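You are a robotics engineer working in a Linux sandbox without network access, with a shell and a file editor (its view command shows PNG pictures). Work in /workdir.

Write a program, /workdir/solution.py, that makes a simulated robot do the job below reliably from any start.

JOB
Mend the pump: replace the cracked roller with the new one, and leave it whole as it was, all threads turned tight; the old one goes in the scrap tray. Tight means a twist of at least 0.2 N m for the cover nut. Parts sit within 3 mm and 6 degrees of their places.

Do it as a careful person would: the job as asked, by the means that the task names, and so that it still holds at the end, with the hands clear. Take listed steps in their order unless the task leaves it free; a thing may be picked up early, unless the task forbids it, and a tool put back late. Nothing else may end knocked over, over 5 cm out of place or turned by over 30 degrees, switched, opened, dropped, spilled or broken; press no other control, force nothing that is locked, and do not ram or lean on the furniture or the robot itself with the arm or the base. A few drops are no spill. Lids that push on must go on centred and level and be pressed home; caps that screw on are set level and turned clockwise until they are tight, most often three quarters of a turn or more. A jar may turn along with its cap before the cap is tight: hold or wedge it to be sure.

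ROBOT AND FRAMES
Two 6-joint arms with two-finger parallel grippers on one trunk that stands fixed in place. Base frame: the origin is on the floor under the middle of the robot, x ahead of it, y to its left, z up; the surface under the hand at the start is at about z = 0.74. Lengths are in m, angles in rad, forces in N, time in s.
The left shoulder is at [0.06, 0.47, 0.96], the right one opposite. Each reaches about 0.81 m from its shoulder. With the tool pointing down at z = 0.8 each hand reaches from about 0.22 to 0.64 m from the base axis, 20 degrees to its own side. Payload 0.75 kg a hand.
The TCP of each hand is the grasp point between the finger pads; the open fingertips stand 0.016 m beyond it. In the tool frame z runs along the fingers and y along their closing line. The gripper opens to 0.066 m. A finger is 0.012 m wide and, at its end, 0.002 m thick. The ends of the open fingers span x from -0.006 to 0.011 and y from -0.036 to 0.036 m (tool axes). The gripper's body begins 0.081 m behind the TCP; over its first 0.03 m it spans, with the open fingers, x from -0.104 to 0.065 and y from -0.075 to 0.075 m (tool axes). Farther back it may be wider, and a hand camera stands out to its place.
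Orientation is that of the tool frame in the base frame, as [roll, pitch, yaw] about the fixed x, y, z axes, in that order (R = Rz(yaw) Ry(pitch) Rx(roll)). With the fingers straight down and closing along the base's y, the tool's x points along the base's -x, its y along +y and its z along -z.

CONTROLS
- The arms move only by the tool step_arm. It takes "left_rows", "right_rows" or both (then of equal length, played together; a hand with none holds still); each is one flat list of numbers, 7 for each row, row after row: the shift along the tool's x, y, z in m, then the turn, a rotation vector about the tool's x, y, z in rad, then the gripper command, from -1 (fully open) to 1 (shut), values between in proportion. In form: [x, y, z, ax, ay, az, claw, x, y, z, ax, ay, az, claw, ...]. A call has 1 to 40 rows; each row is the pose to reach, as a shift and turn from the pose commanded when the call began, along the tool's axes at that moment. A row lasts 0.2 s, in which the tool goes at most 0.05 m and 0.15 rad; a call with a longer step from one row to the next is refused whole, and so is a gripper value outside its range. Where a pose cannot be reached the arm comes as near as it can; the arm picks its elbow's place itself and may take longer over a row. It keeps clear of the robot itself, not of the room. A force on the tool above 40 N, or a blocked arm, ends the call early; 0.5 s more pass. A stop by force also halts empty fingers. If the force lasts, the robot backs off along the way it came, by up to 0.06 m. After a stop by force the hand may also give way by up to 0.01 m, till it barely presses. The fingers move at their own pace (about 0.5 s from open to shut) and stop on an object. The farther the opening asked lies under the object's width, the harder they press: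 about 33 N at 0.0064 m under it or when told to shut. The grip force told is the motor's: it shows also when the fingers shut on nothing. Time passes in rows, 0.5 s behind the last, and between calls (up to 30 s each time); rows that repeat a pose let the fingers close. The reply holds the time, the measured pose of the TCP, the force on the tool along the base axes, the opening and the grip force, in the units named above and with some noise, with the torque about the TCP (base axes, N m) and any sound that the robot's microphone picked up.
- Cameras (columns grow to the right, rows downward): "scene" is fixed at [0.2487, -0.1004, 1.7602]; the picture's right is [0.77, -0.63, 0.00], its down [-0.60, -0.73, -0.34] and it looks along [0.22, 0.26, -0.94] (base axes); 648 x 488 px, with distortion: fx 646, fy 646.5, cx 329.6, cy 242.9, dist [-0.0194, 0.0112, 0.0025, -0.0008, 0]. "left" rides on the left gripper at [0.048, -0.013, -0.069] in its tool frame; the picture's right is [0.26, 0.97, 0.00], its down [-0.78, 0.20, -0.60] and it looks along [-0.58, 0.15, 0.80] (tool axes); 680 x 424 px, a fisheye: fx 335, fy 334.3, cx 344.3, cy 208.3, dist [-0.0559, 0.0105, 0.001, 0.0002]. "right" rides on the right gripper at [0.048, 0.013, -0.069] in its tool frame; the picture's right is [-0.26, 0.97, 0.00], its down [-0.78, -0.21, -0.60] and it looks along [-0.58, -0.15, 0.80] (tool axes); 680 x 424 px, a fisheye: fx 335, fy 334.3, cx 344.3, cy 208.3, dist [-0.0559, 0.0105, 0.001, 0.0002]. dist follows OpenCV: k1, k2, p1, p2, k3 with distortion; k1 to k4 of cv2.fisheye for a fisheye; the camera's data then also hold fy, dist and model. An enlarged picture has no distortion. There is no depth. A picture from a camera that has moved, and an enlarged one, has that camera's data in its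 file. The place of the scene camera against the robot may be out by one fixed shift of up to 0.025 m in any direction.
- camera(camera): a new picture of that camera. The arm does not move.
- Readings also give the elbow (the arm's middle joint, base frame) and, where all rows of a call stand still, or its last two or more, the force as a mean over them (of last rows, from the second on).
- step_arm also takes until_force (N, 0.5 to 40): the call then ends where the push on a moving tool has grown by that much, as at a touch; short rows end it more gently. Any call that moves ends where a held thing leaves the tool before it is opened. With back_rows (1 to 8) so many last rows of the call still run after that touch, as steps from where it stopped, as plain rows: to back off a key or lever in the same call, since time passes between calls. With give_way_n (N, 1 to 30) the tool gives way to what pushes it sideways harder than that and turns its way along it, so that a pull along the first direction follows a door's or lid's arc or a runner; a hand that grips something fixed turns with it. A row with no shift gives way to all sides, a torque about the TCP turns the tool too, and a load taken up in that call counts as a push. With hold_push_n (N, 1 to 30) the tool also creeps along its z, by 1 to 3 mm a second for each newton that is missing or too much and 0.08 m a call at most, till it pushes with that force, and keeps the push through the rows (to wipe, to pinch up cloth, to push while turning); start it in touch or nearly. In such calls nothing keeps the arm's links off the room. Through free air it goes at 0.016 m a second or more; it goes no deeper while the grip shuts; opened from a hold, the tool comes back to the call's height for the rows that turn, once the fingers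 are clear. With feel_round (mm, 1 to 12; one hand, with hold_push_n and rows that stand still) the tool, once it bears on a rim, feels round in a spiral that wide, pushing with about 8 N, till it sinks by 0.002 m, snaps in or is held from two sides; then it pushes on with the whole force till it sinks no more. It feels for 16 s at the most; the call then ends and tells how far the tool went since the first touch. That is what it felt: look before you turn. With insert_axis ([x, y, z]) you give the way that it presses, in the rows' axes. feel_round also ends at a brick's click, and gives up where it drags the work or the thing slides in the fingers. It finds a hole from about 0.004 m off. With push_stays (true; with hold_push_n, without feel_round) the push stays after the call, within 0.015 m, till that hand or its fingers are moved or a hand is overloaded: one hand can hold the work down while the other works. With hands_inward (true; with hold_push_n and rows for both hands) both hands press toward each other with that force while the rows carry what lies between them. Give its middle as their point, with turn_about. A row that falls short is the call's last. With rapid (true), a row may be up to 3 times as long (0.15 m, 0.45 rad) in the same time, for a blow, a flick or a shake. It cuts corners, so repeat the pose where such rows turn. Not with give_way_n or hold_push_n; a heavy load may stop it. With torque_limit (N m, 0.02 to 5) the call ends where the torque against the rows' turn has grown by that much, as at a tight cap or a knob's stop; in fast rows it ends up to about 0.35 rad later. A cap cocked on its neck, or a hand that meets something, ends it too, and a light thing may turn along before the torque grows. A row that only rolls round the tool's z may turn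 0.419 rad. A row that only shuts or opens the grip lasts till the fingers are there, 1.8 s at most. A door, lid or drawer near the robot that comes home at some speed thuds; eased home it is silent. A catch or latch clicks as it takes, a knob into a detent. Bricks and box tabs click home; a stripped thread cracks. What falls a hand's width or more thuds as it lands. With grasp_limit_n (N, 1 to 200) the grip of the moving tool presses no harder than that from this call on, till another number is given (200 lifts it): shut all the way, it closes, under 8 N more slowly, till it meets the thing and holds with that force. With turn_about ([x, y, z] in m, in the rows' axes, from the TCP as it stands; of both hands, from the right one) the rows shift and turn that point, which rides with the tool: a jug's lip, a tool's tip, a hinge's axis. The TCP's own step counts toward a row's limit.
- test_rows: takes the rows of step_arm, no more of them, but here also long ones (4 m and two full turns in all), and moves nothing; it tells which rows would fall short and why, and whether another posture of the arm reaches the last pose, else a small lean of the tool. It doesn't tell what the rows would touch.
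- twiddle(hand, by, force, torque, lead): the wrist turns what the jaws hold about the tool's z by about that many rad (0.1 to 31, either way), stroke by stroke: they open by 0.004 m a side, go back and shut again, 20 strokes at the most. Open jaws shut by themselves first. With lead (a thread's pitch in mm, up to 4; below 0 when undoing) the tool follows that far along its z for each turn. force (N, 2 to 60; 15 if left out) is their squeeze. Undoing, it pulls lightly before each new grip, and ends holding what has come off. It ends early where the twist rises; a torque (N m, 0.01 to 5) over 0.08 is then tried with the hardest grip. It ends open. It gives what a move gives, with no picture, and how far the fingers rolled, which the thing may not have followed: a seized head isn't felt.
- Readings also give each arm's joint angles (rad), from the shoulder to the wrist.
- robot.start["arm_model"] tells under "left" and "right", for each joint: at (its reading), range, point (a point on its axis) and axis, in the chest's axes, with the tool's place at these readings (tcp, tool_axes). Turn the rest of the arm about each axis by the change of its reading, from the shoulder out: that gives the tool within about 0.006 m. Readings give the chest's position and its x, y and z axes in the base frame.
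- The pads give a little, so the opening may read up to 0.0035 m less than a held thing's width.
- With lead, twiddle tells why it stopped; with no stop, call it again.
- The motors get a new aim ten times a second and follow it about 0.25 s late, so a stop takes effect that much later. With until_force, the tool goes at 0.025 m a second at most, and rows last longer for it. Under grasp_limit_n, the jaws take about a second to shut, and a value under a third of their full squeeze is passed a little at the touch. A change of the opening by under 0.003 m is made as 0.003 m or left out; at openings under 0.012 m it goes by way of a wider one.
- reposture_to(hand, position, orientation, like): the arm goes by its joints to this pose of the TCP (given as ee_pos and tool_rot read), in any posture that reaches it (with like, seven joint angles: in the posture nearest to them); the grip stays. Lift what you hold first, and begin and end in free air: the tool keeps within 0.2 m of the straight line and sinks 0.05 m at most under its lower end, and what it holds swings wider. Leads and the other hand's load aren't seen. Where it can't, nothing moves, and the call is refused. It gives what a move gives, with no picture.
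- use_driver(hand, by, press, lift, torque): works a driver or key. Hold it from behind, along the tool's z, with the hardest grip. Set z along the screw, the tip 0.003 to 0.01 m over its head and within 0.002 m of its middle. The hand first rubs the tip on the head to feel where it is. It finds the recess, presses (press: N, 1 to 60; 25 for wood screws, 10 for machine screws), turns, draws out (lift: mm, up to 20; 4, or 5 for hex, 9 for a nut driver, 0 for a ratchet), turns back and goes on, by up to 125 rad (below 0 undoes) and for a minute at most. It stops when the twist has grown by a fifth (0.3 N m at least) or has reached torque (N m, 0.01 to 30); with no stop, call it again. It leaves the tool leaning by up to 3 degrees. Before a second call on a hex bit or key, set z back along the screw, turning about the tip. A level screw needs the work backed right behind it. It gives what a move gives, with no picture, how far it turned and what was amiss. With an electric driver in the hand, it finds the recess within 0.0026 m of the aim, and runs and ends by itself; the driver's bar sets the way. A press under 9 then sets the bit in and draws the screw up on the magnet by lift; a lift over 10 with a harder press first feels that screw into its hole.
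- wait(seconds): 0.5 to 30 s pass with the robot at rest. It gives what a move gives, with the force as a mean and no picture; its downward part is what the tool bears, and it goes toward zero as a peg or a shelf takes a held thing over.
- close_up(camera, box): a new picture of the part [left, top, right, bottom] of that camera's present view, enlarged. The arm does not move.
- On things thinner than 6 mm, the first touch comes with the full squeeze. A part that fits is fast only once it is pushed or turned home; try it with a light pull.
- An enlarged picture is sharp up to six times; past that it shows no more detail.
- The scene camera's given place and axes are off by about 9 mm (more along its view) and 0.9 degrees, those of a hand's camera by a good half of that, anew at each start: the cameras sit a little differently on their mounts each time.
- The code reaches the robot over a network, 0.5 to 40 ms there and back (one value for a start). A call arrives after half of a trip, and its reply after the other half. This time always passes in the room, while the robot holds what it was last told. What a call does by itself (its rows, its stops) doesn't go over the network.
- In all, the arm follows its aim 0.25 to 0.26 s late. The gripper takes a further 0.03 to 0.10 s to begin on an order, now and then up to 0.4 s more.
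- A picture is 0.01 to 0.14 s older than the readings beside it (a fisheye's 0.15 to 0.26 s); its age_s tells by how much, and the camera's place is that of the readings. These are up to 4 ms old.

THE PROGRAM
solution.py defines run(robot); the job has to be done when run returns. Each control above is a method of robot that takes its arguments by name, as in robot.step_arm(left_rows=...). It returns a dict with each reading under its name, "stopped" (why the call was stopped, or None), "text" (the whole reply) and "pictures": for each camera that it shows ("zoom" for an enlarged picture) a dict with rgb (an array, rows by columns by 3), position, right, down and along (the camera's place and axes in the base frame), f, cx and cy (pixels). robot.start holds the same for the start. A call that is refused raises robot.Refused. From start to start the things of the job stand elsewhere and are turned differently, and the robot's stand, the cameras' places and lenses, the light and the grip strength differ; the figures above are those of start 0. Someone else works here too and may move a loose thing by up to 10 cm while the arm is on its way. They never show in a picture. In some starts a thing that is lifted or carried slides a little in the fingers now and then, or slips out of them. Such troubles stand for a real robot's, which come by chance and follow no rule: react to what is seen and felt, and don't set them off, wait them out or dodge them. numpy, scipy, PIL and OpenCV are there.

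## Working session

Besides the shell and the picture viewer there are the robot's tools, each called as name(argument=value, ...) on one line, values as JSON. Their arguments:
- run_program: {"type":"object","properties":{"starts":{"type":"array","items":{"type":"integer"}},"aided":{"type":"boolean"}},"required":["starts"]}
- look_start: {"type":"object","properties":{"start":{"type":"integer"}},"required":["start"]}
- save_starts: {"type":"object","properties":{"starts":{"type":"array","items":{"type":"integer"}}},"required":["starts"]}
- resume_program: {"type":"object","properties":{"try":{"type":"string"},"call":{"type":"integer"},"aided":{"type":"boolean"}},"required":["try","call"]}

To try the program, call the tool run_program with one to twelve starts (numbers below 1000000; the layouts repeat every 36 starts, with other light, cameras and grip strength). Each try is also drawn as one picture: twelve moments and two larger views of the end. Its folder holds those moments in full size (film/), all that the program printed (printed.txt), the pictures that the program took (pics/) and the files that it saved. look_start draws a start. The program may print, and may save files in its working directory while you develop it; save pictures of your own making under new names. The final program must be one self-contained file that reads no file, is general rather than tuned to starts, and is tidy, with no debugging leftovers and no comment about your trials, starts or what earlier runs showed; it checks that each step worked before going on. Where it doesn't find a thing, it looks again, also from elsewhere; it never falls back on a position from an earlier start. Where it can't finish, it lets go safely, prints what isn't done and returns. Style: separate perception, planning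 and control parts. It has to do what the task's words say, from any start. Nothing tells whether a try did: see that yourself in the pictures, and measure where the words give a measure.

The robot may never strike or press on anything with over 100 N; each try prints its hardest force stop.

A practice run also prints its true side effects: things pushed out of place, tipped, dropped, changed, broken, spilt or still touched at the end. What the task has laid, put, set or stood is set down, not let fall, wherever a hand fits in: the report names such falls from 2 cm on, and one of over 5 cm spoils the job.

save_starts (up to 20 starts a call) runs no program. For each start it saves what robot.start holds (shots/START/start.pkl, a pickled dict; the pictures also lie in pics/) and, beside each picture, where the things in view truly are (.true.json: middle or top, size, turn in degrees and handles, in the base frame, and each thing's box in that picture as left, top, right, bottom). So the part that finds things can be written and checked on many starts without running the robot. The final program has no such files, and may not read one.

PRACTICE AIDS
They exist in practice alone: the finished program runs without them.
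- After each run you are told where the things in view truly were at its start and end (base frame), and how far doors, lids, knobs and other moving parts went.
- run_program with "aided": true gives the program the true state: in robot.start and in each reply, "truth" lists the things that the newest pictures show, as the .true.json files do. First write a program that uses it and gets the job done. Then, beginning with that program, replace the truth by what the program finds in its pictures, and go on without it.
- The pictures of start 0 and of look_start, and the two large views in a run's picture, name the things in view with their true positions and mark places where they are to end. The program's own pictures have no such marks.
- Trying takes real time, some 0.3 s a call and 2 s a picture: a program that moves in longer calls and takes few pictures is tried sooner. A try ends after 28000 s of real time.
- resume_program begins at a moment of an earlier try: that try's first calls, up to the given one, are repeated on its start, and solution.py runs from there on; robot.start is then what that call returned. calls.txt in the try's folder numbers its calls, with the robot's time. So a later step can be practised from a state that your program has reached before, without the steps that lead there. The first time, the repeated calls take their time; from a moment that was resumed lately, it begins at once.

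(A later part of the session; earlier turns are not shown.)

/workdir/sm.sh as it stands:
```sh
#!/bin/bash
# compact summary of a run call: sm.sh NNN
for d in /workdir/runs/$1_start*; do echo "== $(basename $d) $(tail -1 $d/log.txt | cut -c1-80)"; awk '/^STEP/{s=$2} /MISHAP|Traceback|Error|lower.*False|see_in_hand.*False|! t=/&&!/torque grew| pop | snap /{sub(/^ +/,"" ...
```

run_program(starts=[80,84,100,101,107,83,99,96,98,91,90,78], aided=true)

```text
start 80: the program ran to its end; ended at 631 s after 319 calls; force stops 0; side effects: none; picture: runs/026_start80/film.png
truly, at the start (base frame, m): pump drive middle [0.423, 0.076, 0.821], turned -64.0 degrees; roller middle [0.553, 0.237, 0.765], turned -175.0 degrees; roller middle [0.425, 0.101, 0.847], turned -64.0 degrees; roller plate middle [0.423, 0.076, 0.872], turned -64.0 degrees; pump cover middle [0.423, 0.076, 0.884], turned -64.0 degrees; shaft cap middle [0.423, 0.076, 0.891], turned -64.0 degrees; cover nut middle [0.387, 0.15, 0.858], turned -64.0 degrees; cover nut middle [0.458, 0.002, 0.858], turned -64.0 degrees; cracked roller middle [0.4, 0.065, 0.847], turned -64.0 degrees; scrap top [0.599, -0.097, 0.754], turned -85.0 degrees; blue kit board middle [0.48, 0.124, 0.745], turned -85.0 degrees; sample label middle [0.536, -0.285, 0.815], turned -90.0 degrees
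truly, at the end (base frame, m): pump drive middle [0.44, 0.112, 0.821], turned -43.0 degrees; roller middle [0.554, 0.24, 0.765], turned -175.0 degrees; roller middle [0.464, 0.107, 0.847], turned -39.0 degrees; roller middle [0.433, 0.136, 0.847], turned -43.0 degrees; roller plate middle [0.44, 0.112, 0.872], turned -43.0 degrees; pump cover middle [0.451, 0.111, 0.884], turned -77.0 degrees; shaft cap middle [0.44, 0.112, 0.891], turned -43.0 degrees; cover nut middle [0.38, 0.168, 0.858], turned -27.0 degrees; cover nut middle [0.546, -0.128, 0.758], turned -21.0 degrees; cracked roller middle [0.423, 0.094, 0.847], turned -39.0 degrees; scrap top [0.6, -0.094, 0.754], turned -85.0 degrees; brown mailer left front ear middle [0.318, -0.455, 0.741], turned to -0.0 degrees (shut 90.0, open 0.0); brown mailer left inner wall middle [0.415, -0.381, 0.741], turned to 0.0 degrees (shut 90.0, open 0.0); sample label middle [0.536, -0.285, 0.815], turned -90.0 degrees; brown mailer left wall top middle [0.415, -0.415, 0.741], turned to 0.0 degrees (shut 90.0, open 0.0); brown mailer left outer wall middle [0.415, -0.45, 0.741], turned to 0.0 degrees (shut 90.0, open 0.0)
truly, parts that move: brown mailer left front ear turns from 90 (shut) to 0 (open) degrees: -0 at the start, -0 to -0 on the way, -0 at the end; brown mailer left inner wall turns from 90 (shut) to 0 (open) degrees: 0 at the start, 0 to 0 on the way, 0 at the end; brown mailer left wall top turns from 90 (shut) to 0 (open) degrees: 0 at the start, 0 to 0 on the way, 0 at the end; brown mailer left outer wall turns from 90 (shut) to 0 (open) degrees: 0 at the start, 0 to 0 on the way, 0 at the end
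Could not take off the right cover nut: the right cover nut does not show in its place. Not done: take off the right cover nut; take off the left cover nut; take off the cover; take off the shaft cap; take off the roller plate; put the cracked roller in the scrap tray; fit the new roller; fit the roller plate; fit the shaft cap; fit the cover; screw on the left cover nut; screw on the right cover nut.

start 84: the program ran to its end; ended at 1412 s after 808 calls; force stops 0; side effects: none; picture: runs/026_start84/film.png
truly, at the start (base frame, m): pump drive middle [0.384, 0.05, 0.821], turned -74.0 degrees; roller middle [0.527, 0.144, 0.765], turned -78.0 degrees; roller middle [0.39, 0.075, 0.847], turned -74.0 degrees; roller plate middle [0.384, 0.05, 0.872], turned -74.0 degrees; pump cover middle [0.384, 0.05, 0.884], turned -74.0 degrees; shaft cap middle [0.384, 0.05, 0.891], turned -74.0 degrees; cover nut middle [0.362, 0.129, 0.858], turned -74.0 degrees; cover nut middle [0.406, -0.028, 0.858], turned -74.0 degrees; cracked roller middle [0.36, 0.044, 0.847], turned -74.0 degrees; scrap top [0.548, -0.09, 0.754], turned -87.0 degrees; blue kit board middle [0.437, 0.135, 0.745], turned -87.0 degrees; sample label middle [0.486, -0.285, 0.815], turned -90.0 degrees; scrap tray middle [0.548, -0.09, 0.763], turned -87.0 degrees; label feeder middle [0.521, -0.285, 0.777], turned -90.0 degrees
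truly, at the end (base frame, m): pump drive middle [0.382, 0.068, 0.821], turned -67.0 degrees; roller middle [0.359, 0.058, 0.847], turned -20.0 degrees; roller middle [0.402, 0.053, 0.847], turned -67.0 degrees; roller middle [0.385, 0.093, 0.847], turned -67.0 degrees; roller plate middle [0.382, 0.068, 0.872], turned -67.0 degrees; pump cover middle [0.382, 0.068, 0.884], turned -67.0 degrees; shaft cap middle [0.382, 0.068, 0.891], turned -72.0 degrees; cover nut middle [0.35, 0.144, 0.858], turned 92.0 degrees; cover nut middle [0.414, -0.007, 0.858], turned 137.0 degrees; cracked roller middle [0.541, -0.105, 0.769], turned 166.0 degrees; scrap top [0.548, -0.09, 0.754], turned -87.0 degrees; sample label middle [0.486, -0.285, 0.815], turned -90.0 degrees; brown mailer left inner wall middle [0.365, -0.381, 0.741], turned to 0.0 degrees (shut 90.0, open 0.0); brown mailer left wall top middle [0.365, -0.415, 0.741], turned to 0.0 degrees (shut 90.0, open 0.0); brown mailer left front ear middle [0.268, -0.455, 0.741], turned to -0.0 degrees (shut 90.0, open 0.0); brown mailer left outer wall middle [0.365, -0.45, 0.741], turned to 0.0 degrees (shut 90.0, open 0.0)
truly, parts that move: brown mailer left inner wall turns from 90 (shut) to 0 (open) degrees: 0 at the start, 0 to 0 on the way, 0 at the end; brown mailer left wall top turns from 90 (shut) to 0 (open) degrees: 0 at the start, 0 to 0 on the way, 0 at the end; brown mailer left front ear turns from 90 (shut) to 0 (open) degrees: -0 at the start, -0 to -0 on the way, -0 at the end; brown mailer left outer wall turns from 90 (shut) to 0 (open) degrees: 0 at the start, 0 to 0 on the way, 0 at the end
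The pump is mended and closed, and the cracked roller is in the scrap tray.

start 100: the program ran to its end; ended at 1476 s after 873 calls; force stops 0; side effects: none; picture: runs/026_start100/film.png
truly, at the start (base frame, m): pump drive middle [0.503, 0.145, 0.821], turned -46.0 degrees; roller middle [0.494, 0.387, 0.765], turned -138.0 degrees; roller middle [0.497, 0.169, 0.847], turned -46.0 degrees; roller plate middle [0.503, 0.145, 0.872], turned -46.0 degrees; pump cover middle [0.503, 0.145, 0.884], turned -46.0 degrees; shaft cap middle [0.503, 0.145, 0.891], turned -46.0 degrees; cover nut middle [0.446, 0.204, 0.858], turned -46.0 degrees; cover nut middle [0.561, 0.086, 0.858], turned -46.0 degrees; cracked roller middle [0.485, 0.128, 0.847], turned -46.0 degrees; scrap top [0.605, -0.046, 0.754], turned -88.0 degrees; sample label middle [0.536, -0.235, 0.815], turned -90.0 degrees; blue kit board middle [0.497, 0.18, 0.745], turned -88.0 degrees
truly, at the end (base frame, m): pump drive middle [0.476, 0.17, 0.821], turned -44.0 degrees; roller middle [0.459, 0.152, 0.847], turned -81.0 degrees; roller middle [0.5, 0.164, 0.847], turned -44.0 degrees; roller middle [0.469, 0.194, 0.847], turned -44.0 degrees; roller plate middle [0.476, 0.17, 0.872], turned -44.0 degrees; pump cover middle [0.475, 0.17, 0.884], turned -44.0 degrees; shaft cap middle [0.476, 0.17, 0.891], turned -55.0 degrees; cover nut middle [0.417, 0.227, 0.858], turned -147.0 degrees; cover nut middle [0.535, 0.113, 0.858], turned 130.0 degrees; cracked roller middle [0.604, -0.026, 0.769], turned 177.0 degrees; scrap top [0.605, -0.046, 0.754], turned -88.0 degrees; brown mailer left front ear middle [0.318, -0.405, 0.741], turned to -0.0 degrees (shut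 90.0, open 0.0); brown mailer left wall top middle [0.415, -0.365, 0.741], turned to 0.0 degrees (shut 90.0, open 0.0); brown mailer left inner wall middle [0.415, -0.331, 0.741], turned to 0.0 degrees (shut 90.0, open 0.0); brown mailer left outer wall middle [0.415, -0.4, 0.741], turned to 0.0 degrees (shut 90.0, open 0.0); sample label middle [0.536, -0.235, 0.815], turned -90.0 degrees
truly, parts that move: brown mailer left front ear turns from 90 (shut) to 0 (open) degrees: -0 at the start, -0 to -0 on the way, -0 at the end; brown mailer left wall top turns from 90 (shut) to 0 (open) degrees: 0 at the start, 0 to 0 on the way, 0 at the end; brown mailer left inner wall turns from 90 (shut) to 0 (open) degrees: 0 at the start, 0 to 0 on the way, 0 at the end; brown mailer left outer wall turns from 90 (shut) to 0 (open) degrees: 0 at the start, 0 to 0 on the way, 0 at the end; brown mailer front wall turns from 90 (shut) to 0 (open) degrees: 0 at the start, 0 to 0 on the way, 0 at the end
The pump is mended and closed, and the cracked roller is in the scrap tray.

start 101: the program ran to its end; ended at 1515 s after 892 calls; force stops 0; side effects: none; picture: runs/026_start101/film.png
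truly, at the start (base frame, m): pump drive middle [0.411, 0.033, 0.821], turned -114.0 degrees; roller middle [0.28, 0.18, 0.765], turned -140.0 degrees; roller middle [0.414, 0.008, 0.847], turned -114.0 degrees; roller plate middle [0.411, 0.033, 0.872], turned -114.0 degrees; pump cover middle [0.411, 0.033, 0.884], turned -114.0 degrees; shaft cap middle [0.411, 0.033, 0.891], turned -114.0 degrees; cover nut middle [0.445, 0.108, 0.858], turned -114.0 degrees; cover nut middle [0.378, -0.042, 0.858], turned -114.0 degrees; cracked roller middle [0.389, 0.043, 0.847], turned -114.0 degrees; scrap top [0.471, -0.158, 0.754], turned -92.0 degrees; blue kit board middle [0.381, 0.076, 0.745], turned -92.0 degrees; sample label middle [0.436, -0.335, 0.815], turned -90.0 degrees; scrap tray middle [0.471, -0.158, 0.763], turned -92.0 degrees
truly, at the end (base frame, m): pump drive middle [0.409, 0.042, 0.821], turned -109.0 degrees; roller middle [0.386, 0.049, 0.847], turned -106.0 degrees; roller middle [0.414, 0.017, 0.847], turned -108.0 degrees; roller middle [0.428, 0.058, 0.847], turned -108.0 degrees; roller plate middle [0.409, 0.041, 0.872], turned -108.0 degrees; pump cover middle [0.41, 0.042, 0.884], turned -109.0 degrees; shaft cap middle [0.409, 0.042, 0.891], turned -114.0 degrees; cover nut middle [0.436, 0.119, 0.858], turned 137.0 degrees; cover nut middle [0.383, -0.036, 0.858], turned 84.0 degrees; cracked roller middle [0.473, -0.157, 0.769], turned -53.0 degrees; scrap top [0.471, -0.158, 0.754], turned -92.0 degrees; sample label middle [0.436, -0.335, 0.815], turned -90.0 degrees; brown mailer left inner wall middle [0.315, -0.431, 0.741], turned to 0.0 degrees (shut 90.0, open 0.0); label feeder middle [0.471, -0.335, 0.777], turned -90.0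 degrees; brown mailer left wall top middle [0.315, -0.465, 0.741], turned to 0.0 degrees (shut 90.0, open 0.0); brown mailer left outer wall middle [0.315, -0.5, 0.741], turned to 0.0 degrees (shut 90.0, open 0.0)
truly, parts that move: brown mailer left inner wall turns from 90 (shut) to 0 (open) degrees: 0 at the start, 0 to 0 on the way, 0 at the end; brown mailer left wall top turns from 90 (shut) to 0 (open) degrees: 0 at the start, 0 to 0 on the way, 0 at the end; brown mailer left outer wall turns from 90 (shut) to 0 (open) degrees: 0 at the start, 0 to 0 on the way, 0 at the end
The pump is mended and closed, and the cracked roller is in the scrap tray.

start 107: the program ran to its end; ended at 1357 s after 824 calls; force stops 0; side effects: none; picture: runs/026_start107/film.png
truly, at the start (base frame, m): pump drive middle [0.429, 0.073, 0.821], turned -69.0 degrees; roller middle [0.574, 0.094, 0.765], turned -23.0 degrees; roller middle [0.433, 0.097, 0.847], turned -69.0 degrees; roller plate middle [0.429, 0.073, 0.872], turned -69.0 degrees; pump cover middle [0.429, 0.073, 0.884], turned -69.0 degrees; shaft cap middle [0.429, 0.073, 0.891], turned -69.0 degrees; cover nut middle [0.4, 0.15, 0.858], turned -69.0 degrees; cover nut middle [0.458, -0.004, 0.858], turned -69.0 degrees; cracked roller middle [0.405, 0.064, 0.847], turned -69.0 degrees; scrap top [0.543, -0.119, 0.754], turned -93.0 degrees; blue kit board middle [0.454, 0.116, 0.745], turned -93.0 degrees; sample label middle [0.536, -0.285, 0.815], turned -90.0 degrees
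truly, at the end (base frame, m): pump drive middle [0.415, 0.107, 0.821], turned -62.0 degrees; roller middle [0.393, 0.095, 0.847], turned 67.0 degrees; roller middle [0.436, 0.093, 0.847], turned -62.0 degrees; roller middle [0.415, 0.131, 0.847], turned -62.0 degrees; roller plate middle [0.415, 0.106, 0.872], turned -62.0 degrees; pump cover middle [0.416, 0.106, 0.884], turned -62.0 degrees; shaft cap middle [0.415, 0.107, 0.891], turned -61.0 degrees; cover nut middle [0.376, 0.179, 0.858], turned 23.0 degrees; cover nut middle [0.453, 0.034, 0.858], turned 134.0 degrees; cracked roller middle [0.545, -0.118, 0.769], turned -61.0 degrees; scrap top [0.543, -0.118, 0.754], turned -93.0 degrees; brown mailer left front ear middle [0.318, -0.455, 0.741], turned to -0.0 degrees (shut 90.0, open 0.0); brown mailer left inner wall middle [0.415, -0.381, 0.741], turned to 0.0 degrees (shut 90.0, open 0.0); brown mailer left wall top middle [0.415, -0.415, 0.741], turned to 0.0 degrees (shut 90.0, open 0.0); sample label middle [0.536, -0.285, 0.815], turned -90.0 degrees; brown mailer left outer wall middle [0.415, -0.45, 0.741], turned to 0.0 degrees (shut 90.0, open 0.0)
truly, parts that move: brown mailer left front ear turns from 90 (shut) to 0 (open) degrees: -0 at the start, -0 to -0 on the way, -0 at the end; brown mailer left inner wall turns from 90 (shut) to 0 (open) degrees: 0 at the start, 0 to 0 on the way, 0 at the end; brown mailer left wall top turns from 90 (shut) to 0 (open) degrees: 0 at the start, 0 to 0 on the way, 0 at the end; brown mailer left outer wall turns from 90 (shut) to 0 (open) degrees: 0 at the start, 0 to 0 on the way, 0 at the end
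The pump is mended and closed, and the cracked roller is in the scrap tray.

start 83: the program ran to its end; ended at 1214 s after 682 calls; force stops 0; side effects: none; picture: runs/026_start83/film.png
truly, at the start (base frame, m): pump drive middle [0.486, 0.133, 0.821], turned -101.0 degrees; roller middle [0.428, 0.31, 0.765], turned 159.0 degrees; roller middle [0.502, 0.152, 0.847], turned -101.0 degrees; roller plate middle [0.486, 0.133, 0.872], turned -101.0 degrees; pump cover middle [0.486, 0.133, 0.884], turned -101.0 degrees; shaft cap middle [0.486, 0.133, 0.891], turned -101.0 degrees; cover nut middle [0.501, 0.213, 0.858], turned -101.0 degrees; cover nut middle [0.471, 0.052, 0.858], turned -101.0 degrees; cracked roller middle [0.462, 0.137, 0.847], turned -101.0 degrees; scrap top [0.484, -0.054, 0.754], turned 159.0 degrees; blue kit board middle [0.436, 0.106, 0.745], turned -95.0 degrees; scrap tray middle [0.484, -0.054, 0.763], turned 159.0 degrees; sample label middle [0.486, -0.285, 0.815], turned -90.0 degrees; label feeder middle [0.521, -0.285, 0.777], turned -90.0 degrees
truly, at the end (base frame, m): pump drive middle [0.482, 0.132, 0.821], turned -101.0 degrees; roller middle [0.458, 0.136, 0.847], turned -177.0 degrees; roller middle [0.491, 0.108, 0.847], turned -101.0 degrees; roller middle [0.499, 0.151, 0.847], turned -101.0 degrees; roller plate middle [0.483, 0.132, 0.872], turned -101.0 degrees; pump cover middle [0.483, 0.131, 0.884], turned -101.0 degrees; shaft cap middle [0.482, 0.132, 0.891], turned -101.0 degrees; cover nut middle [0.498, 0.212, 0.858], turned 38.0 degrees; cover nut middle [0.466, 0.051, 0.858], turned 46.0 degrees; cracked roller middle [0.475, -0.07, 0.769], turned -144.0 degrees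; scrap top [0.485, -0.055, 0.754], turned 159.0 degrees; sample label middle [0.486, -0.285, 0.815], turned -90.0 degrees; brown mailer left inner wall middle [0.365, -0.381, 0.741], turned to 0.0 degrees (shut 90.0, open 0.0); brown mailer left wall top middle [0.365, -0.415, 0.741], turned to 0.0 degrees (shut 90.0, open 0.0); brown mailer left front ear middle [0.268, -0.455, 0.741], turned to -0.0 degrees (shut 90.0, open 0.0); brown mailer left outer wall middle [0.365, -0.45, 0.741], turned to 0.0 degrees (shut 90.0, open 0.0)
truly, parts that move: brown mailer left inner wall turns from 90 (shut) to 0 (open) degrees: 0 at the start, 0 to 0 on the way, 0 at the end; brown mailer left wall top turns from 90 (shut) to 0 (open) degrees: 0 at the start, 0 to 0 on the way, 0 at the end; brown mailer left front ear turns from 90 (shut) to 0 (open) degrees: -0 at the start, -0 to -0 on the way, -0 at the end; brown mailer left outer wall turns from 90 (shut) to 0 (open) degrees: 0 at the start, 0 to 0 on the way, 0 at the end
The pump is mended and closed, and the cracked roller is in the scrap tray.

start 99: the program ran to its end; ended at 1264 s after 730 calls; force stops 0; side effects: none; picture: runs/026_start99/film.png
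truly, at the start (base frame, m): pump drive middle [0.382, 0.079, 0.821], turned -60.0 degrees; roller middle [0.32, 0.286, 0.765], turned 3.0 degrees; roller middle [0.382, 0.104, 0.847], turned -60.0 degrees; roller plate middle [0.382, 0.079, 0.872], turned -60.0 degrees; pump cover middle [0.382, 0.079, 0.884], turned -60.0 degrees; shaft cap middle [0.382, 0.079, 0.891], turned -60.0 degrees; cover nut middle [0.342, 0.151, 0.858], turned -60.0 degrees; cover nut middle [0.423, 0.008, 0.858], turned -60.0 degrees; cracked roller middle [0.36, 0.067, 0.847], turned -60.0 degrees; scrap top [0.521, -0.124, 0.754], turned -88.0 degrees; blue kit board middle [0.415, 0.103, 0.745], turned -88.0 degrees; sample label middle [0.486, -0.285, 0.815], turned -90.0 degrees; scrap tray middle [0.521, -0.124, 0.763], turned -88.0 degrees; label feeder middle [0.521, -0.285, 0.777], turned -90.0 degrees
truly, at the end (base frame, m): pump drive middle [0.377, 0.088, 0.821], turned -59.0 degrees; roller middle [0.356, 0.075, 0.847], turned 69.0 degrees; roller middle [0.399, 0.076, 0.847], turned -59.0 degrees; roller middle [0.377, 0.113, 0.847], turned -59.0 degrees; roller plate middle [0.378, 0.088, 0.872], turned -59.0 degrees; pump cover middle [0.378, 0.087, 0.884], turned -59.0 degrees; shaft cap middle [0.377, 0.088, 0.891], turned -60.0 degrees; cover nut middle [0.335, 0.158, 0.858], turned 108.0 degrees; cover nut middle [0.42, 0.017, 0.858], turned 134.0 degrees; cracked roller middle [0.522, -0.123, 0.769], turned -54.0 degrees; scrap top [0.522, -0.124, 0.754], turned -88.0 degrees; sample label middle [0.486, -0.285, 0.815], turned -90.0 degrees; brown mailer left inner wall middle [0.365, -0.381, 0.741], turned to 0.0 degrees (shut 90.0, open 0.0); brown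 mailer left wall top middle [0.365, -0.415, 0.741], turned to 0.0 degrees (shut 90.0, open 0.0); brown mailer left front ear middle [0.268, -0.455, 0.741], turned to -0.0 degrees (shut 90.0, open 0.0); brown mailer left outer wall middle [0.365, -0.45, 0.741], turned to 0.0 degrees (shut 90.0, open 0.0)
truly, parts that move: brown mailer left inner wall turns from 90 (shut) to 0 (open) degrees: 0 at the start, 0 to 0 on the way, 0 at the end; brown mailer left wall top turns from 90 (shut) to 0 (open) degrees: 0 at the start, 0 to 0 on the way, 0 at the end; brown mailer left front ear turns from 90 (shut) to 0 (open) degrees: -0 at the start, -0 to -0 on the way, -0 at the end; brown mailer left outer wall turns from 90 (shut) to 0 (open) degrees: 0 at the start, 0 to 0 on the way, 0 at the end
The pump is mended and closed, and the cracked roller is in the scrap tray.

start 96: the program ran to its end; ended at 1307 s after 673 calls; force stops 0; side effects: none; picture: runs/026_start96/film.png
truly, at the start (base frame, m): pump drive middle [0.414, 0.143, 0.821], turned -93.0 degrees; roller middle [0.514, 0.138, 0.765], turned -13.0 degrees; roller middle [0.427, 0.164, 0.847], turned -93.0 degrees; roller plate middle [0.414, 0.143, 0.872], turned -93.0 degrees; pump cover middle [0.414, 0.143, 0.884], turned -93.0 degrees; shaft cap middle [0.414, 0.143, 0.891], turned -93.0 degrees; cover nut middle [0.418, 0.225, 0.858], turned -93.0 degrees; cover nut middle [0.409, 0.062, 0.858], turned -93.0 degrees; cracked roller middle [0.389, 0.145, 0.847], turned -93.0 degrees; scrap top [0.52, -0.049, 0.754], turned -92.0 degrees; blue kit board middle [0.427, 0.183, 0.745], turned -92.0 degrees; sample label middle [0.486, -0.235, 0.815], turned -90.0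 degrees; scrap tray middle [0.52, -0.049, 0.763], turned -92.0 degrees; green lead middle [0.539, 0.545, 0.743]; label feeder middle [0.521, -0.235, 0.777], turned -90.0 degrees; green plug middle [0.655, 0.519, 0.747], turned -90.0 degrees
truly, at the end (base frame, m): pump drive middle [0.41, 0.143, 0.821], turned -94.0 degrees; roller middle [0.385, 0.145, 0.847], turned -166.0 degrees; roller middle [0.421, 0.121, 0.847], turned -94.0 degrees; roller middle [0.424, 0.163, 0.847], turned -94.0 degrees; roller plate middle [0.41, 0.143, 0.872], turned -94.0 degrees; pump cover middle [0.411, 0.143, 0.884], turned -94.0 degrees; shaft cap middle [0.41, 0.143, 0.891], turned -90.0 degrees; cover nut middle [0.416, 0.225, 0.858], turned 172.0 degrees; cover nut middle [0.404, 0.061, 0.858], turned 42.0 degrees; cracked roller middle [0.529, -0.058, 0.769], turned -109.0 degrees; scrap top [0.521, -0.049, 0.754], turned -92.0 degrees; brown mailer left front ear middle [0.268, -0.405, 0.741], turned to -0.0 degrees (shut 90.0, open 0.0); sample label middle [0.486, -0.235, 0.815], turned -90.0 degrees; brown mailer left wall top middle [0.365, -0.365, 0.741], turned to 0.0 degrees (shut 90.0, open 0.0); brown mailer left inner wall middle [0.365, -0.331, 0.741], turned to 0.0 degrees (shut 90.0, open 0.0); brown mailer left outer wall middle [0.365, -0.4, 0.741], turned to 0.0 degrees (shut 90.0, open 0.0)
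truly, parts that move: brown mailer left front ear turns from 90 (shut) to 0 (open) degrees: -0 at the start, -0 to -0 on the way, -0 at the end; brown mailer left wall top turns from 90 (shut) to 0 (open) degrees: 0 at the start, 0 to 0 on the way, 0 at the end; brown mailer left inner wall turns from 90 (shut) to 0 (open) degrees: 0 at the start, 0 to 0 on the way, 0 at the end; brown mailer left outer wall turns from 90 (shut) to 0 (open) degrees: 0 at the start, 0 to 0 on the way, 0 at the end
The pump is mended and closed, and the cracked roller is in the scrap tray.

start 98: the program ran to its end; ended at 1190 s after 672 calls; force stops 0; side effects: none; picture: runs/026_start98/film.png
truly, at the start (base frame, m): pump drive middle [0.358, 0.18, 0.821], turned -98.0 degrees; roller middle [0.475, 0.187, 0.765], turned 34.0 degrees; roller middle [0.367, 0.157, 0.847], turned -98.0 degrees; roller middle [0.373, 0.2, 0.847], turned -98.0 degrees; roller plate middle [0.358, 0.18, 0.872], turned -98.0 degrees; pump cover middle [0.358, 0.18, 0.884], turned -98.0 degrees; shaft cap middle [0.358, 0.18, 0.891], turned -98.0 degrees; cover nut middle [0.369, 0.261, 0.858], turned -98.0 degrees; cover nut middle [0.347, 0.099, 0.858], turned -98.0 degrees; cracked roller middle [0.333, 0.183, 0.847], turned -98.0 degrees; scrap top [0.46, -0.053, 0.754], turned -92.0 degrees; brown mailer left back ear middle [0.412, -0.405, 0.741], turned to 0.0 degrees (shut 90.0, open 0.0); brown mailer back wall middle [0.413, -0.54, 0.741], turned to -0.0 degrees (shut 90.0, open 0.0); brown mailer middle [0.315, -0.54, 0.741], turned -90.0 degrees; brown mailer left outer wall middle [0.315, -0.4, 0.741], turned to 0.0 degrees (shut 90.0, open 0.0); brown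 mailer left lid wing middle [0.511, -0.419, 0.741], turned to 0.0 degrees (shut 90.0, open 0.0)
truly, at the end (base frame, m): pump drive middle [0.354, 0.18, 0.821], turned -98.0 degrees; roller middle [0.33, 0.183, 0.847], turned 18.0 degrees; roller middle [0.363, 0.157, 0.847], turned -98.0 degrees; roller middle [0.369, 0.2, 0.847], turned -98.0 degrees; roller plate middle [0.354, 0.18, 0.872], turned -98.0 degrees; pump cover middle [0.355, 0.18, 0.884], turned -98.0 degrees; shaft cap middle [0.354, 0.18, 0.891], turned -111.0 degrees; cover nut middle [0.365, 0.261, 0.858], turned -141.0 degrees; cover nut middle [0.343, 0.099, 0.858], turned 72.0 degrees; cracked roller middle [0.456, -0.044, 0.769], turned -144.0 degrees; scrap top [0.46, -0.053, 0.754], turned -92.0 degrees; sample label middle [0.436, -0.235, 0.815], turned -90.0 degrees; brown mailer left wall top middle [0.315, -0.365, 0.741], turned to 0.0 degrees (shut 90.0, open 0.0); brown mailer left inner wall middle [0.315, -0.331, 0.741], turned to 0.0 degrees (shut 90.0, open 0.0); brown mailer left outer wall middle [0.315, -0.4, 0.741], turned to 0.0 degrees (shut 90.0, open 0.0); brown mailer left front ear middle [0.218, -0.405, 0.741], turned to -0.0 degrees (shut 90.0, open 0.0)
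truly, parts that move: brown mailer left back ear turns from 90 (shut) to 0 (open) degrees: 0 at the start, 0 to 0 on the way, 0 at the end; brown mailer back wall turns from 90 (shut) to 0 (open) degrees: -0 at the start, -0 to -0 on the way, -0 at the end; brown mailer left outer wall turns from 90 (shut) to 0 (open) degrees: 0 at the start, 0 to 0 on the way, 0 at the end; brown mailer left lid wing turns from 90 (shut) to 0 (open) degrees: 0 at the start, 0 to 0 on the way, 0 at the end; brown mailer left wall top turns from 90 (shut) to 0 (open) degrees: 0 at the start, 0 to 0 on the way, 0 at the end; brown mailer left inner wall turns from 90 (shut) to 0 (open) degrees: 0 at the start, 0 to 0 on the way, 0 at the end; brown mailer left front ear turns from 90 (shut) to 0 (open) degrees: -0 at the start, -0 to -0 on the way, -0 at the end
The pump is mended and closed, and the cracked roller is in the scrap tray.

start 91: the program ran to its end; ended at 1144 s after 597 calls; force stops 0; side effects: none; picture: runs/026_start91/film.png
truly, at the start (base frame, m): pump drive middle [0.364, 0.185, 0.821], turned -85.0 degrees; roller middle [0.566, 0.093, 0.765], turned 53.0 degrees; roller middle [0.378, 0.165, 0.847], turned -85.0 degrees; roller middle [0.374, 0.208, 0.847], turned -85.0 degrees; roller plate middle [0.364, 0.185, 0.872], turned -85.0 degrees; pump cover middle [0.364, 0.185, 0.884], turned -85.0 degrees; shaft cap middle [0.364, 0.185, 0.891], turned -85.0 degrees; cover nut middle [0.357, 0.267, 0.858], turned -85.0 degrees; cover nut middle [0.37, 0.104, 0.858], turned -85.0 degrees; cracked roller middle [0.339, 0.183, 0.847], turned -85.0 degrees; scrap top [0.519, 0.023, 0.754], turned -180.0 degrees; brown mailer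 middle [0.415, -0.54, 0.741], turned -90.0 degrees; brown mailer left outer wall middle [0.415, -0.4, 0.741], turned to 0.0 degrees (shut 90.0, open 0.0); brown mailer left front ear middle [0.318, -0.405, 0.741], turned to -0.0 degrees (shut 90.0, open 0.0); brown mailer front wall middle [0.317, -0.54, 0.741], turned to 0.0 degrees (shut 90.0, open 0.0); brown mailer left wall top middle [0.415, -0.365, 0.741], turned to 0.0 degrees (shut 90.0, open 0.0)
truly, at the end (base frame, m): pump drive middle [0.362, 0.185, 0.821], turned -85.0 degrees; roller middle [0.338, 0.183, 0.847], turned -123.0 degrees; roller middle [0.377, 0.165, 0.847], turned -85.0 degrees; roller middle [0.373, 0.208, 0.847], turned -85.0 degrees; roller plate middle [0.363, 0.185, 0.872], turned -85.0 degrees; pump cover middle [0.363, 0.185, 0.884], turned -85.0 degrees; shaft cap middle [0.362, 0.185, 0.891], turned -81.0 degrees; cover nut middle [0.355, 0.267, 0.858], turned 83.0 degrees; cover nut middle [0.37, 0.104, 0.858], turned 85.0 degrees; cracked roller middle [0.507, 0.03, 0.769], turned -133.0 degrees; scrap top [0.519, 0.023, 0.754], turned -180.0 degrees; brown mailer left front ear middle [0.318, -0.405, 0.741], turned to -0.0 degrees (shut 90.0, open 0.0); brown mailer left wall top middle [0.415, -0.365, 0.741], turned to 0.0 degrees (shut 90.0, open 0.0); brown mailer left inner wall middle [0.415, -0.331, 0.741], turned to 0.0 degrees (shut 90.0, open 0.0); brown mailer left outer wall middle [0.415, -0.4, 0.741], turned to 0.0 degrees (shut 90.0, open 0.0); sample label middle [0.536, -0.235, 0.815], turned -90.0 degrees
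truly, parts that move: brown mailer left outer wall turns from 90 (shut) to 0 (open) degrees: 0 at the start, 0 to 0 on the way, 0 at the end; brown mailer left front ear turns from 90 (shut) to 0 (open) degrees: -0 at the start, -0 to -0 on the way, -0 at the end; brown mailer front wall turns from 90 (shut) to 0 (open) degrees: 0 at the start, 0 to 0 on the way, 0 at the end; brown mailer left wall top turns from 90 (shut) to 0 (open) degrees: 0 at the start, 0 to 0 on the way, 0 at the end; brown mailer left inner wall turns from 90 (shut) to 0 (open) degrees: 0 at the start, 0 to 0 on the way, 0 at the end
The pump is mended and closed, and the cracked roller is in the scrap tray.

start 90: the program ran to its end; ended at 1451 s after 854 calls; force stops 0; side effects: none; picture: runs/026_start90/film.png
truly, at the start (base frame, m): pump drive middle [0.432, 0.118, 0.821], turned -87.0 degrees; roller middle [0.558, 0.145, 0.765], turned 55.0 degrees; roller middle [0.443, 0.141, 0.847], turned -87.0 degrees; roller plate middle [0.432, 0.118, 0.872], turned -87.0 degrees; pump cover middle [0.432, 0.118, 0.884], turned -87.0 degrees; shaft cap middle [0.432, 0.118, 0.891], turned -87.0 degrees; cover nut middle [0.428, 0.2, 0.858], turned -87.0 degrees; cover nut middle [0.436, 0.037, 0.858], turned -87.0 degrees; cracked roller middle [0.407, 0.117, 0.847], turned -87.0 degrees; scrap top [0.554, -0.117, 0.754], turned -95.0 degrees; sample label middle [0.486, -0.285, 0.815], turned -90.0 degrees; blue kit board middle [0.474, 0.121, 0.745], turned -95.0 degrees; scrap tray middle [0.554, -0.117, 0.763], turned -95.0 degrees; label feeder middle [0.521, -0.285, 0.777], turned -90.0 degrees
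truly, at the end (base frame, m): pump drive middle [0.429, 0.118, 0.821], turned -87.0 degrees; roller middle [0.404, 0.117, 0.847], turned 165.0 degrees; roller middle [0.443, 0.097, 0.847], turned -87.0 degrees; roller middle [0.44, 0.14, 0.847], turned -87.0 degrees; roller plate middle [0.429, 0.118, 0.872], turned -87.0 degrees; pump cover middle [0.429, 0.118, 0.884], turned -87.0 degrees; shaft cap middle [0.429, 0.118, 0.891], turned -81.0 degrees; cover nut middle [0.425, 0.2, 0.858], turned 169.0 degrees; cover nut middle [0.433, 0.036, 0.858], turned -144.0 degrees; cracked roller middle [0.543, -0.131, 0.769], turned -46.0 degrees; scrap top [0.554, -0.117, 0.754], turned -95.0 degrees; sample label middle [0.486, -0.285, 0.815], turned -90.0 degrees; brown mailer left inner wall middle [0.365, -0.381, 0.741], turned to 0.0 degrees (shut 90.0, open 0.0); brown mailer left wall top middle [0.365, -0.415, 0.741], turned to 0.0 degrees (shut 90.0, open 0.0); brown mailer left front ear middle [0.268, -0.455, 0.741], turned to -0.0 degrees (shut 90.0, open 0.0); brown mailer left outer wall middle [0.365, -0.45, 0.741], turned to 0.0 degrees (shut 90.0, open 0.0)
truly, parts that move: brown mailer left inner wall turns from 90 (shut) to 0 (open) degrees: 0 at the start, 0 to 0 on the way, 0 at the end; brown mailer left wall top turns from 90 (shut) to 0 (open) degrees: 0 at the start, 0 to 0 on the way, 0 at the end; brown mailer left front ear turns from 90 (shut) to 0 (open) degrees: -0 at the start, -0 to -0 on the way, -0 at the end; brown mailer left outer wall turns from 90 (shut) to 0 (open) degrees: 0 at the start, 0 to 0 on the way, 0 at the end
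The pump is mended and closed, and the cracked roller is in the scrap tray.

start 78: the program ran to its end; ended at 1280 s after 716 calls; force stops 0; side effects: none; picture: runs/026_start78/film.png
truly, at the start (base frame, m): pump drive middle [0.351, 0.122, 0.821], turned -95.0 degrees; roller middle [0.398, 0.359, 0.765], turned 37.0 degrees; roller middle [0.361, 0.099, 0.847], turned -95.0 degrees; roller plate middle [0.351, 0.122, 0.872], turned -95.0 degrees; pump cover middle [0.351, 0.122, 0.884], turned -95.0 degrees; shaft cap middle [0.351, 0.122, 0.891], turned -95.0 degrees; cover nut middle [0.358, 0.203, 0.858], turned -95.0 degrees; cover nut middle [0.343, 0.04, 0.858], turned -95.0 degrees; cracked roller middle [0.326, 0.124, 0.847], turned -95.0 degrees; scrap top [0.446, -0.071, 0.754], turned -96.0 degrees; blue kit board middle [0.373, 0.168, 0.745], turned -96.0 degrees; sample label middle [0.436, -0.235, 0.815], turned -90.0 degrees; scrap tray middle [0.446, -0.071, 0.763], turned -96.0 degrees; label feeder middle [0.471, -0.235, 0.777], turned -90.0 degrees
truly, at the end (base frame, m): pump drive middle [0.348, 0.121, 0.821], turned -96.0 degrees; roller middle [0.323, 0.124, 0.847], turned 53.0 degrees; roller middle [0.358, 0.098, 0.847], turned -96.0 degrees; roller middle [0.362, 0.141, 0.847], turned -95.0 degrees; roller plate middle [0.348, 0.121, 0.872], turned -95.0 degrees; pump cover middle [0.348, 0.121, 0.884], turned -96.0 degrees; shaft cap middle [0.348, 0.121, 0.891], turned -98.0 degrees; cover nut middle [0.356, 0.203, 0.858], turned 121.0 degrees; cover nut middle [0.339, 0.04, 0.858], turned 159.0 degrees; cracked roller middle [0.453, -0.08, 0.769], turned -115.0 degrees; scrap top [0.447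, -0.072, 0.754], turned -96.0 degrees; sample label middle [0.436, -0.235, 0.815], turned -90.0 degrees; brown mailer left inner wall middle [0.315, -0.331, 0.741], turned to 0.0 degrees (shut 90.0, open 0.0); brown mailer left wall top middle [0.315, -0.365, 0.741], turned to 0.0 degrees (shut 90.0, open 0.0); brown mailer left outer wall middle [0.315, -0.4, 0.741], turned to 0.0 degrees (shut 90.0, open 0.0); brown mailer left front ear middle [0.218, -0.405, 0.741], turned to -0.0 degrees (shut 90.0, open 0.0)
truly, parts that move: brown mailer left inner wall turns from 90 (shut) to 0 (open) degrees: 0 at the start, 0 to 0 on the way, 0 at the end; brown mailer left wall top turns from 90 (shut) to 0 (open) degrees: 0 at the start, 0 to 0 on the way, 0 at the end; brown mailer left outer wall turns from 90 (shut) to 0 (open) degrees: 0 at the start, 0 to 0 on the way, 0 at the end; brown mailer left front ear turns from 90 (shut) to 0 (open) degrees: -0 at the start, -0 to -0 on the way, -0 at the end
The pump is mended and closed, and the cracked roller is in the scrap tray.
```

```bash
cd /workdir; ./sm.sh 026 | cut -c1-150; grep -h "mount" runs/026*/log.txt | tr -d '\n' | sed 's/ *mount//g'; echo; grep "v drag" runs/026*/log.txt | cut -c10-200
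```

```text
== 026_start100 END t=1476
  [7] L218 MISHAP Mishap('there is no way to get at the cracked roller') t=653
  [9] L310 = lower roller plate . 0.1120 0.0060 -> False TRUE [  4.   1. 144.] y-1 t1 | est [  3.5   0.5 143.4] y0 t0.9
  [11] L367 MISHAP Mishap('the hand does not get to its place') t=935
  [12] L414 = lower left cover nut . 0.1060 0.0060 -> False TRUE [-81.  -0. 111.] y-75 t0 | est [-80.7   0.2 111.3] y-5 t0.2
  wring -> ->
== 026_start101 END t=1515
  [8] L251 = see_in_hand new roller -> False TRUE [ -1. -26. 163.] y2 t0 | est [ -0.4 -25.2 162.6] y142 t0.6
  [8] L258 = lower new roller . 0.0820 0.0060 -> False TRUE [  0. -25. 117.] y2 t1 | est [  0.5 -24.4 115.8] y142 t0.4
  [13] L447 MISHAP Mishap('the hand does not get to its place') t=1328
  wring -> ->
== 026_start107 END t=1357
  [13] L420 ! t=1127.7 stopped in row 23 (left hand): the held thing left the tool None False w 19.5 F [-0.8  0.7 -0.3]
  [13] L441 MISHAP Mishap('the hand does not get to its place') t=1251
  wring -> ->
== 026_start78 END t=1280
  [9] L252 = lower roller plate . 0.1120 0.0060 -> False TRUE [  0.   0. 116.] y3 t1 | est [  0.7   0.6 117.1] y0 t0.2
  [9] L267 = lower roller plate . 0.1120 0.0060 -> False TRUE [  0.   0. 116.] y2 t2 | est [  0.4   0.5 115.9] y0 t0.3
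  [9] L279 = lower roller plate . 0.1120 0.0060 -> False TRUE [  1.   3. 143.] y3 t1 | est [  1.2   3.3 142.8] y0 t0.3
  [10] L314 = lower shaft cap . 0.1330 0.0120 -> False TRUE [  3.   4. 143.] y-1 t1 | est [  2.6   3.8 142.8] y-1 t0.2
  [11] L341 ! t=799.1 stopped in row 6 (left hand): the held thing left the tool None False w 0.0 F [ 0.2 -1.2 -1.5]
  [11] L342 MISHAP Mishap('stopped in row 6 (left hand): the held thing left the tool') t=799
  wring -> ->
== 026_start80 END t=631
  [2] L27 MISHAP Mishap('the hand does not get to its place') t=61
  [2] L39 MISHAP Mishap('the hand does not get to its place') t=104
  [2] L119 ! t=558.0 stopped in row 24 (left hand): the held thing left the tool thud False w 20.0 F [ 1.3 -1.5  1.3]
  [2] L121 MISHAP Mishap('the pump does not show') t=574
  [2] L134 MISHAP Mishap('the right cover nut does not show in its place') t=600
  [2] L146 MISHAP Mishap('the right cover nut does not show in its place') t=621
  wring
== 026_start83 END t=1214
  [8] L200 MISHAP Mishap('the new roller is no longer where it was') t=572
  [13] L392 MISHAP Mishap('the hand does not get to its place') t=1024
  wring -> ->
== 026_start84 END t=1412
  [13] L468 MISHAP Mishap('the hand does not get to its place') t=1289
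  [13] L480 MISHAP Mishap('the hand does not get to its place') t=1346
  wring -> ->
== 026_start90 END t=1451
  [13] L430 MISHAP Mishap('the hand does not get to its place') t=1145
  [13] L482 MISHAP Mishap('the hand does not get to its place') t=1287
  wring -> ->
== 026_start91 END t=1144
  wring -> ->
== 026_start96 END t=1307
  [10] L295 = lower shaft cap . 0.1330 0.0120 -> False TRUE [  1.   2. 142.] y3 t1 | est [  0.7   1.7 141.5] y2 t0.2
  wring -> ->
== 026_start98 END t=1190
  wring -> ->
== 026_start99 END t=1264
  wring -> ->
 0.99 1.00 0.87 1.00 ! t=1179.6 stopped in row 6 (left hand): the torque grew by the a asked; the commanded pose is now the measured one None False w 23.8 F [-0.1  1.   0.5] ! t=1431.8 stopped in row 6 (left hand): the torque grew by the a asked; the commanded pose is now the measured one None False w 23.8 F [ 5.  -3.2  5.9] 0.97 1.00 0.81 0.99 ! t=1144.9 stopped in row 3 (left hand): the torque grew by the a asked; the commanded pose is now the measured one None False w 24.0 F [0.5 0.7 3.2] ! t=1462.5 stopped in row 3 (left hand): the torque grew by the a asked; the commanded pose is now the measured one None False w 24.4 F [ 1.5 -4.2  1.2] 0.99 1.00 0.97 1.00 ! t=1043.1 stopped in row 6 (left hand): the torque grew by the a asked; the commanded pose is now the measured one None False w 23.9 F [ 0.4 -1.3 -0.1] ! t=1305.7 stopped in row 6 (left hand): the torque grew by the a asked; the commanded pose is now the measured one None False w 23.9 F [ 1.5 -0.4  1.8] 0.99 0.99 ! t=1023.5 stopped in row 3 (left hand): the torque grew by the a asked; the commanded pose is now the measured one None False w 24.1 F [ 0.2 -0.4  0.1] ! t=1238.5 stopped in row 3 (left hand): the torque grew by the a asked; the commanded pose is now the measured one None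 False w 24.1 F [ 1.2 -0.3  0.5] 0.99 1.00 0.93 1.00 ! t=922.5 stopped in row 4 (left hand): the torque grew by the a asked; the commanded pose is now the measured one None False w 23.9 F [-1.3  0.7 -0.7] ! t=1175.4 stopped in row 3 (left hand): the torque grew by the a asked; the commanded pose is now the measured one None False w 24.1 F [-4.6  4.7  0.4] 1.00 1.00 0.76 1.00 ! t=1047.0 stopped in row 3 (left hand): the torque grew by the a asked; the commanded pose is now the measured one None False w 24.1 F [1.2 0.5 0.5] ! t=1366.4 stopped in row 6 (left hand): the torque grew by the a asked; the commanded pose is now the measured one None False w 24.1 F [ 3.5 -4.9  2.6] 1.00 1.00 0.76 0.99 ! t=1070.0 stopped in row 4 (left hand): the torque grew by the a asked; the commanded pose is now the measured one None False w 24.5 F [-0.4  1.   0.3] ! t=1408.7 stopped in row 3 (left hand): the torque grew by the a asked; the commanded pose is now the measured one None False w 24.0 F [ 3.3 -2.3  1.3] 0.99 1.00 ! t=892.1 stopped in row 3 (left hand): the torque grew by the a asked; the commanded pose is now the measured one None False w 23.9 F [1.5 0.2 1.8] ! t=1094.4 stopped in row 6 (left hand): the torque grew by the a asked; the commanded pose is now the measured one None False w 23.9 F [ 2.1 -0.6  0.7] 1.00 1.00 ! t=1020.6 stopped in row 4 (left hand): the torque grew by the a asked; the commanded pose is now the measured one None False w 24.4 F [ 1.3  0.1 -0.4] ! t=1262.1 stopped in row 6 (left hand): the torque grew by the a asked; the commanded pose is now the measured one None False w 24.4 F [-0.6  1.1  1.8] 0.79 1.00 ! t=913.6 stopped in row 3 (left hand): the torque grew by the a asked; the commanded pose is now the measured one None False w 24.3 F [ 3.2 -0.5  0.5] ! t=1151.5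 stopped in row 5 (left hand): the torque grew by the a asked; the commanded pose is now the measured one None False w 24.3 F [-0.2  1.   0.1] 1.00 1.00 0.95 0.98 ! t=988.9 stopped in row 6 (left hand): the torque grew by the a asked; the commanded pose is now the measured one None False w 24.0 F [ 0.3 -0.9  0.1] ! t=1212.4 stopped in row 4 (left hand): the torque grew by the a asked; the commanded pose is now the measured one None False w 23.7 F [-1.3  2.7 -0.4]
start100/log.txt: v drag [-27.6  29.   -0. ] [-29.8  26.5   0.5] steps 14 F [11, 17, 25, 25, 25, 25, 25, 25, 25, 24, 24, 24, 24, 25] tilt 2.6
start101/log.txt: v drag [17.2 37.2  0. ] [-2.1  7.7 -0.2] steps 13 F [12, 14, 16, 18, 20, 20, 22, 22, 22, 23, 22, 23, 23] tilt 1.9
start101/log.txt: v drag [14.  35.3 -0. ] [-3.1  7.3 -0.3] steps 13 F [9, 11, 14, 17, 19, 20, 20, 20, 22, 21, 22, 21, 21] tilt 2.1
start107/log.txt: v drag [-12.2  32.8   0. ] [-18.4  29.7   0.6] steps 17 F [9, 17, 22, 22, 23, 23, 22, 23, 22, 23, 23, 23, 23, 25, 23, 21, 17] tilt 2.5
start107/log.txt: v drag [-3.7  7.1  0. ] [-6.5  6.   0.8] steps 5 F [15, 21, 23, 23, 23] tilt 1.7
start84/log.txt: v drag [-5.3 21.4 -0. ] [-9.6 19.5  0.8] steps 12 F [10, 18, 22, 23, 22, 23, 22, 23, 23, 24, 24, 24] tilt 2.6
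start99/log.txt: v drag [-5.3  9.6  0. ] [-6.8  8.5  0. ] steps 5 F [12, 20, 24, 23, 23] tilt 1.4
```

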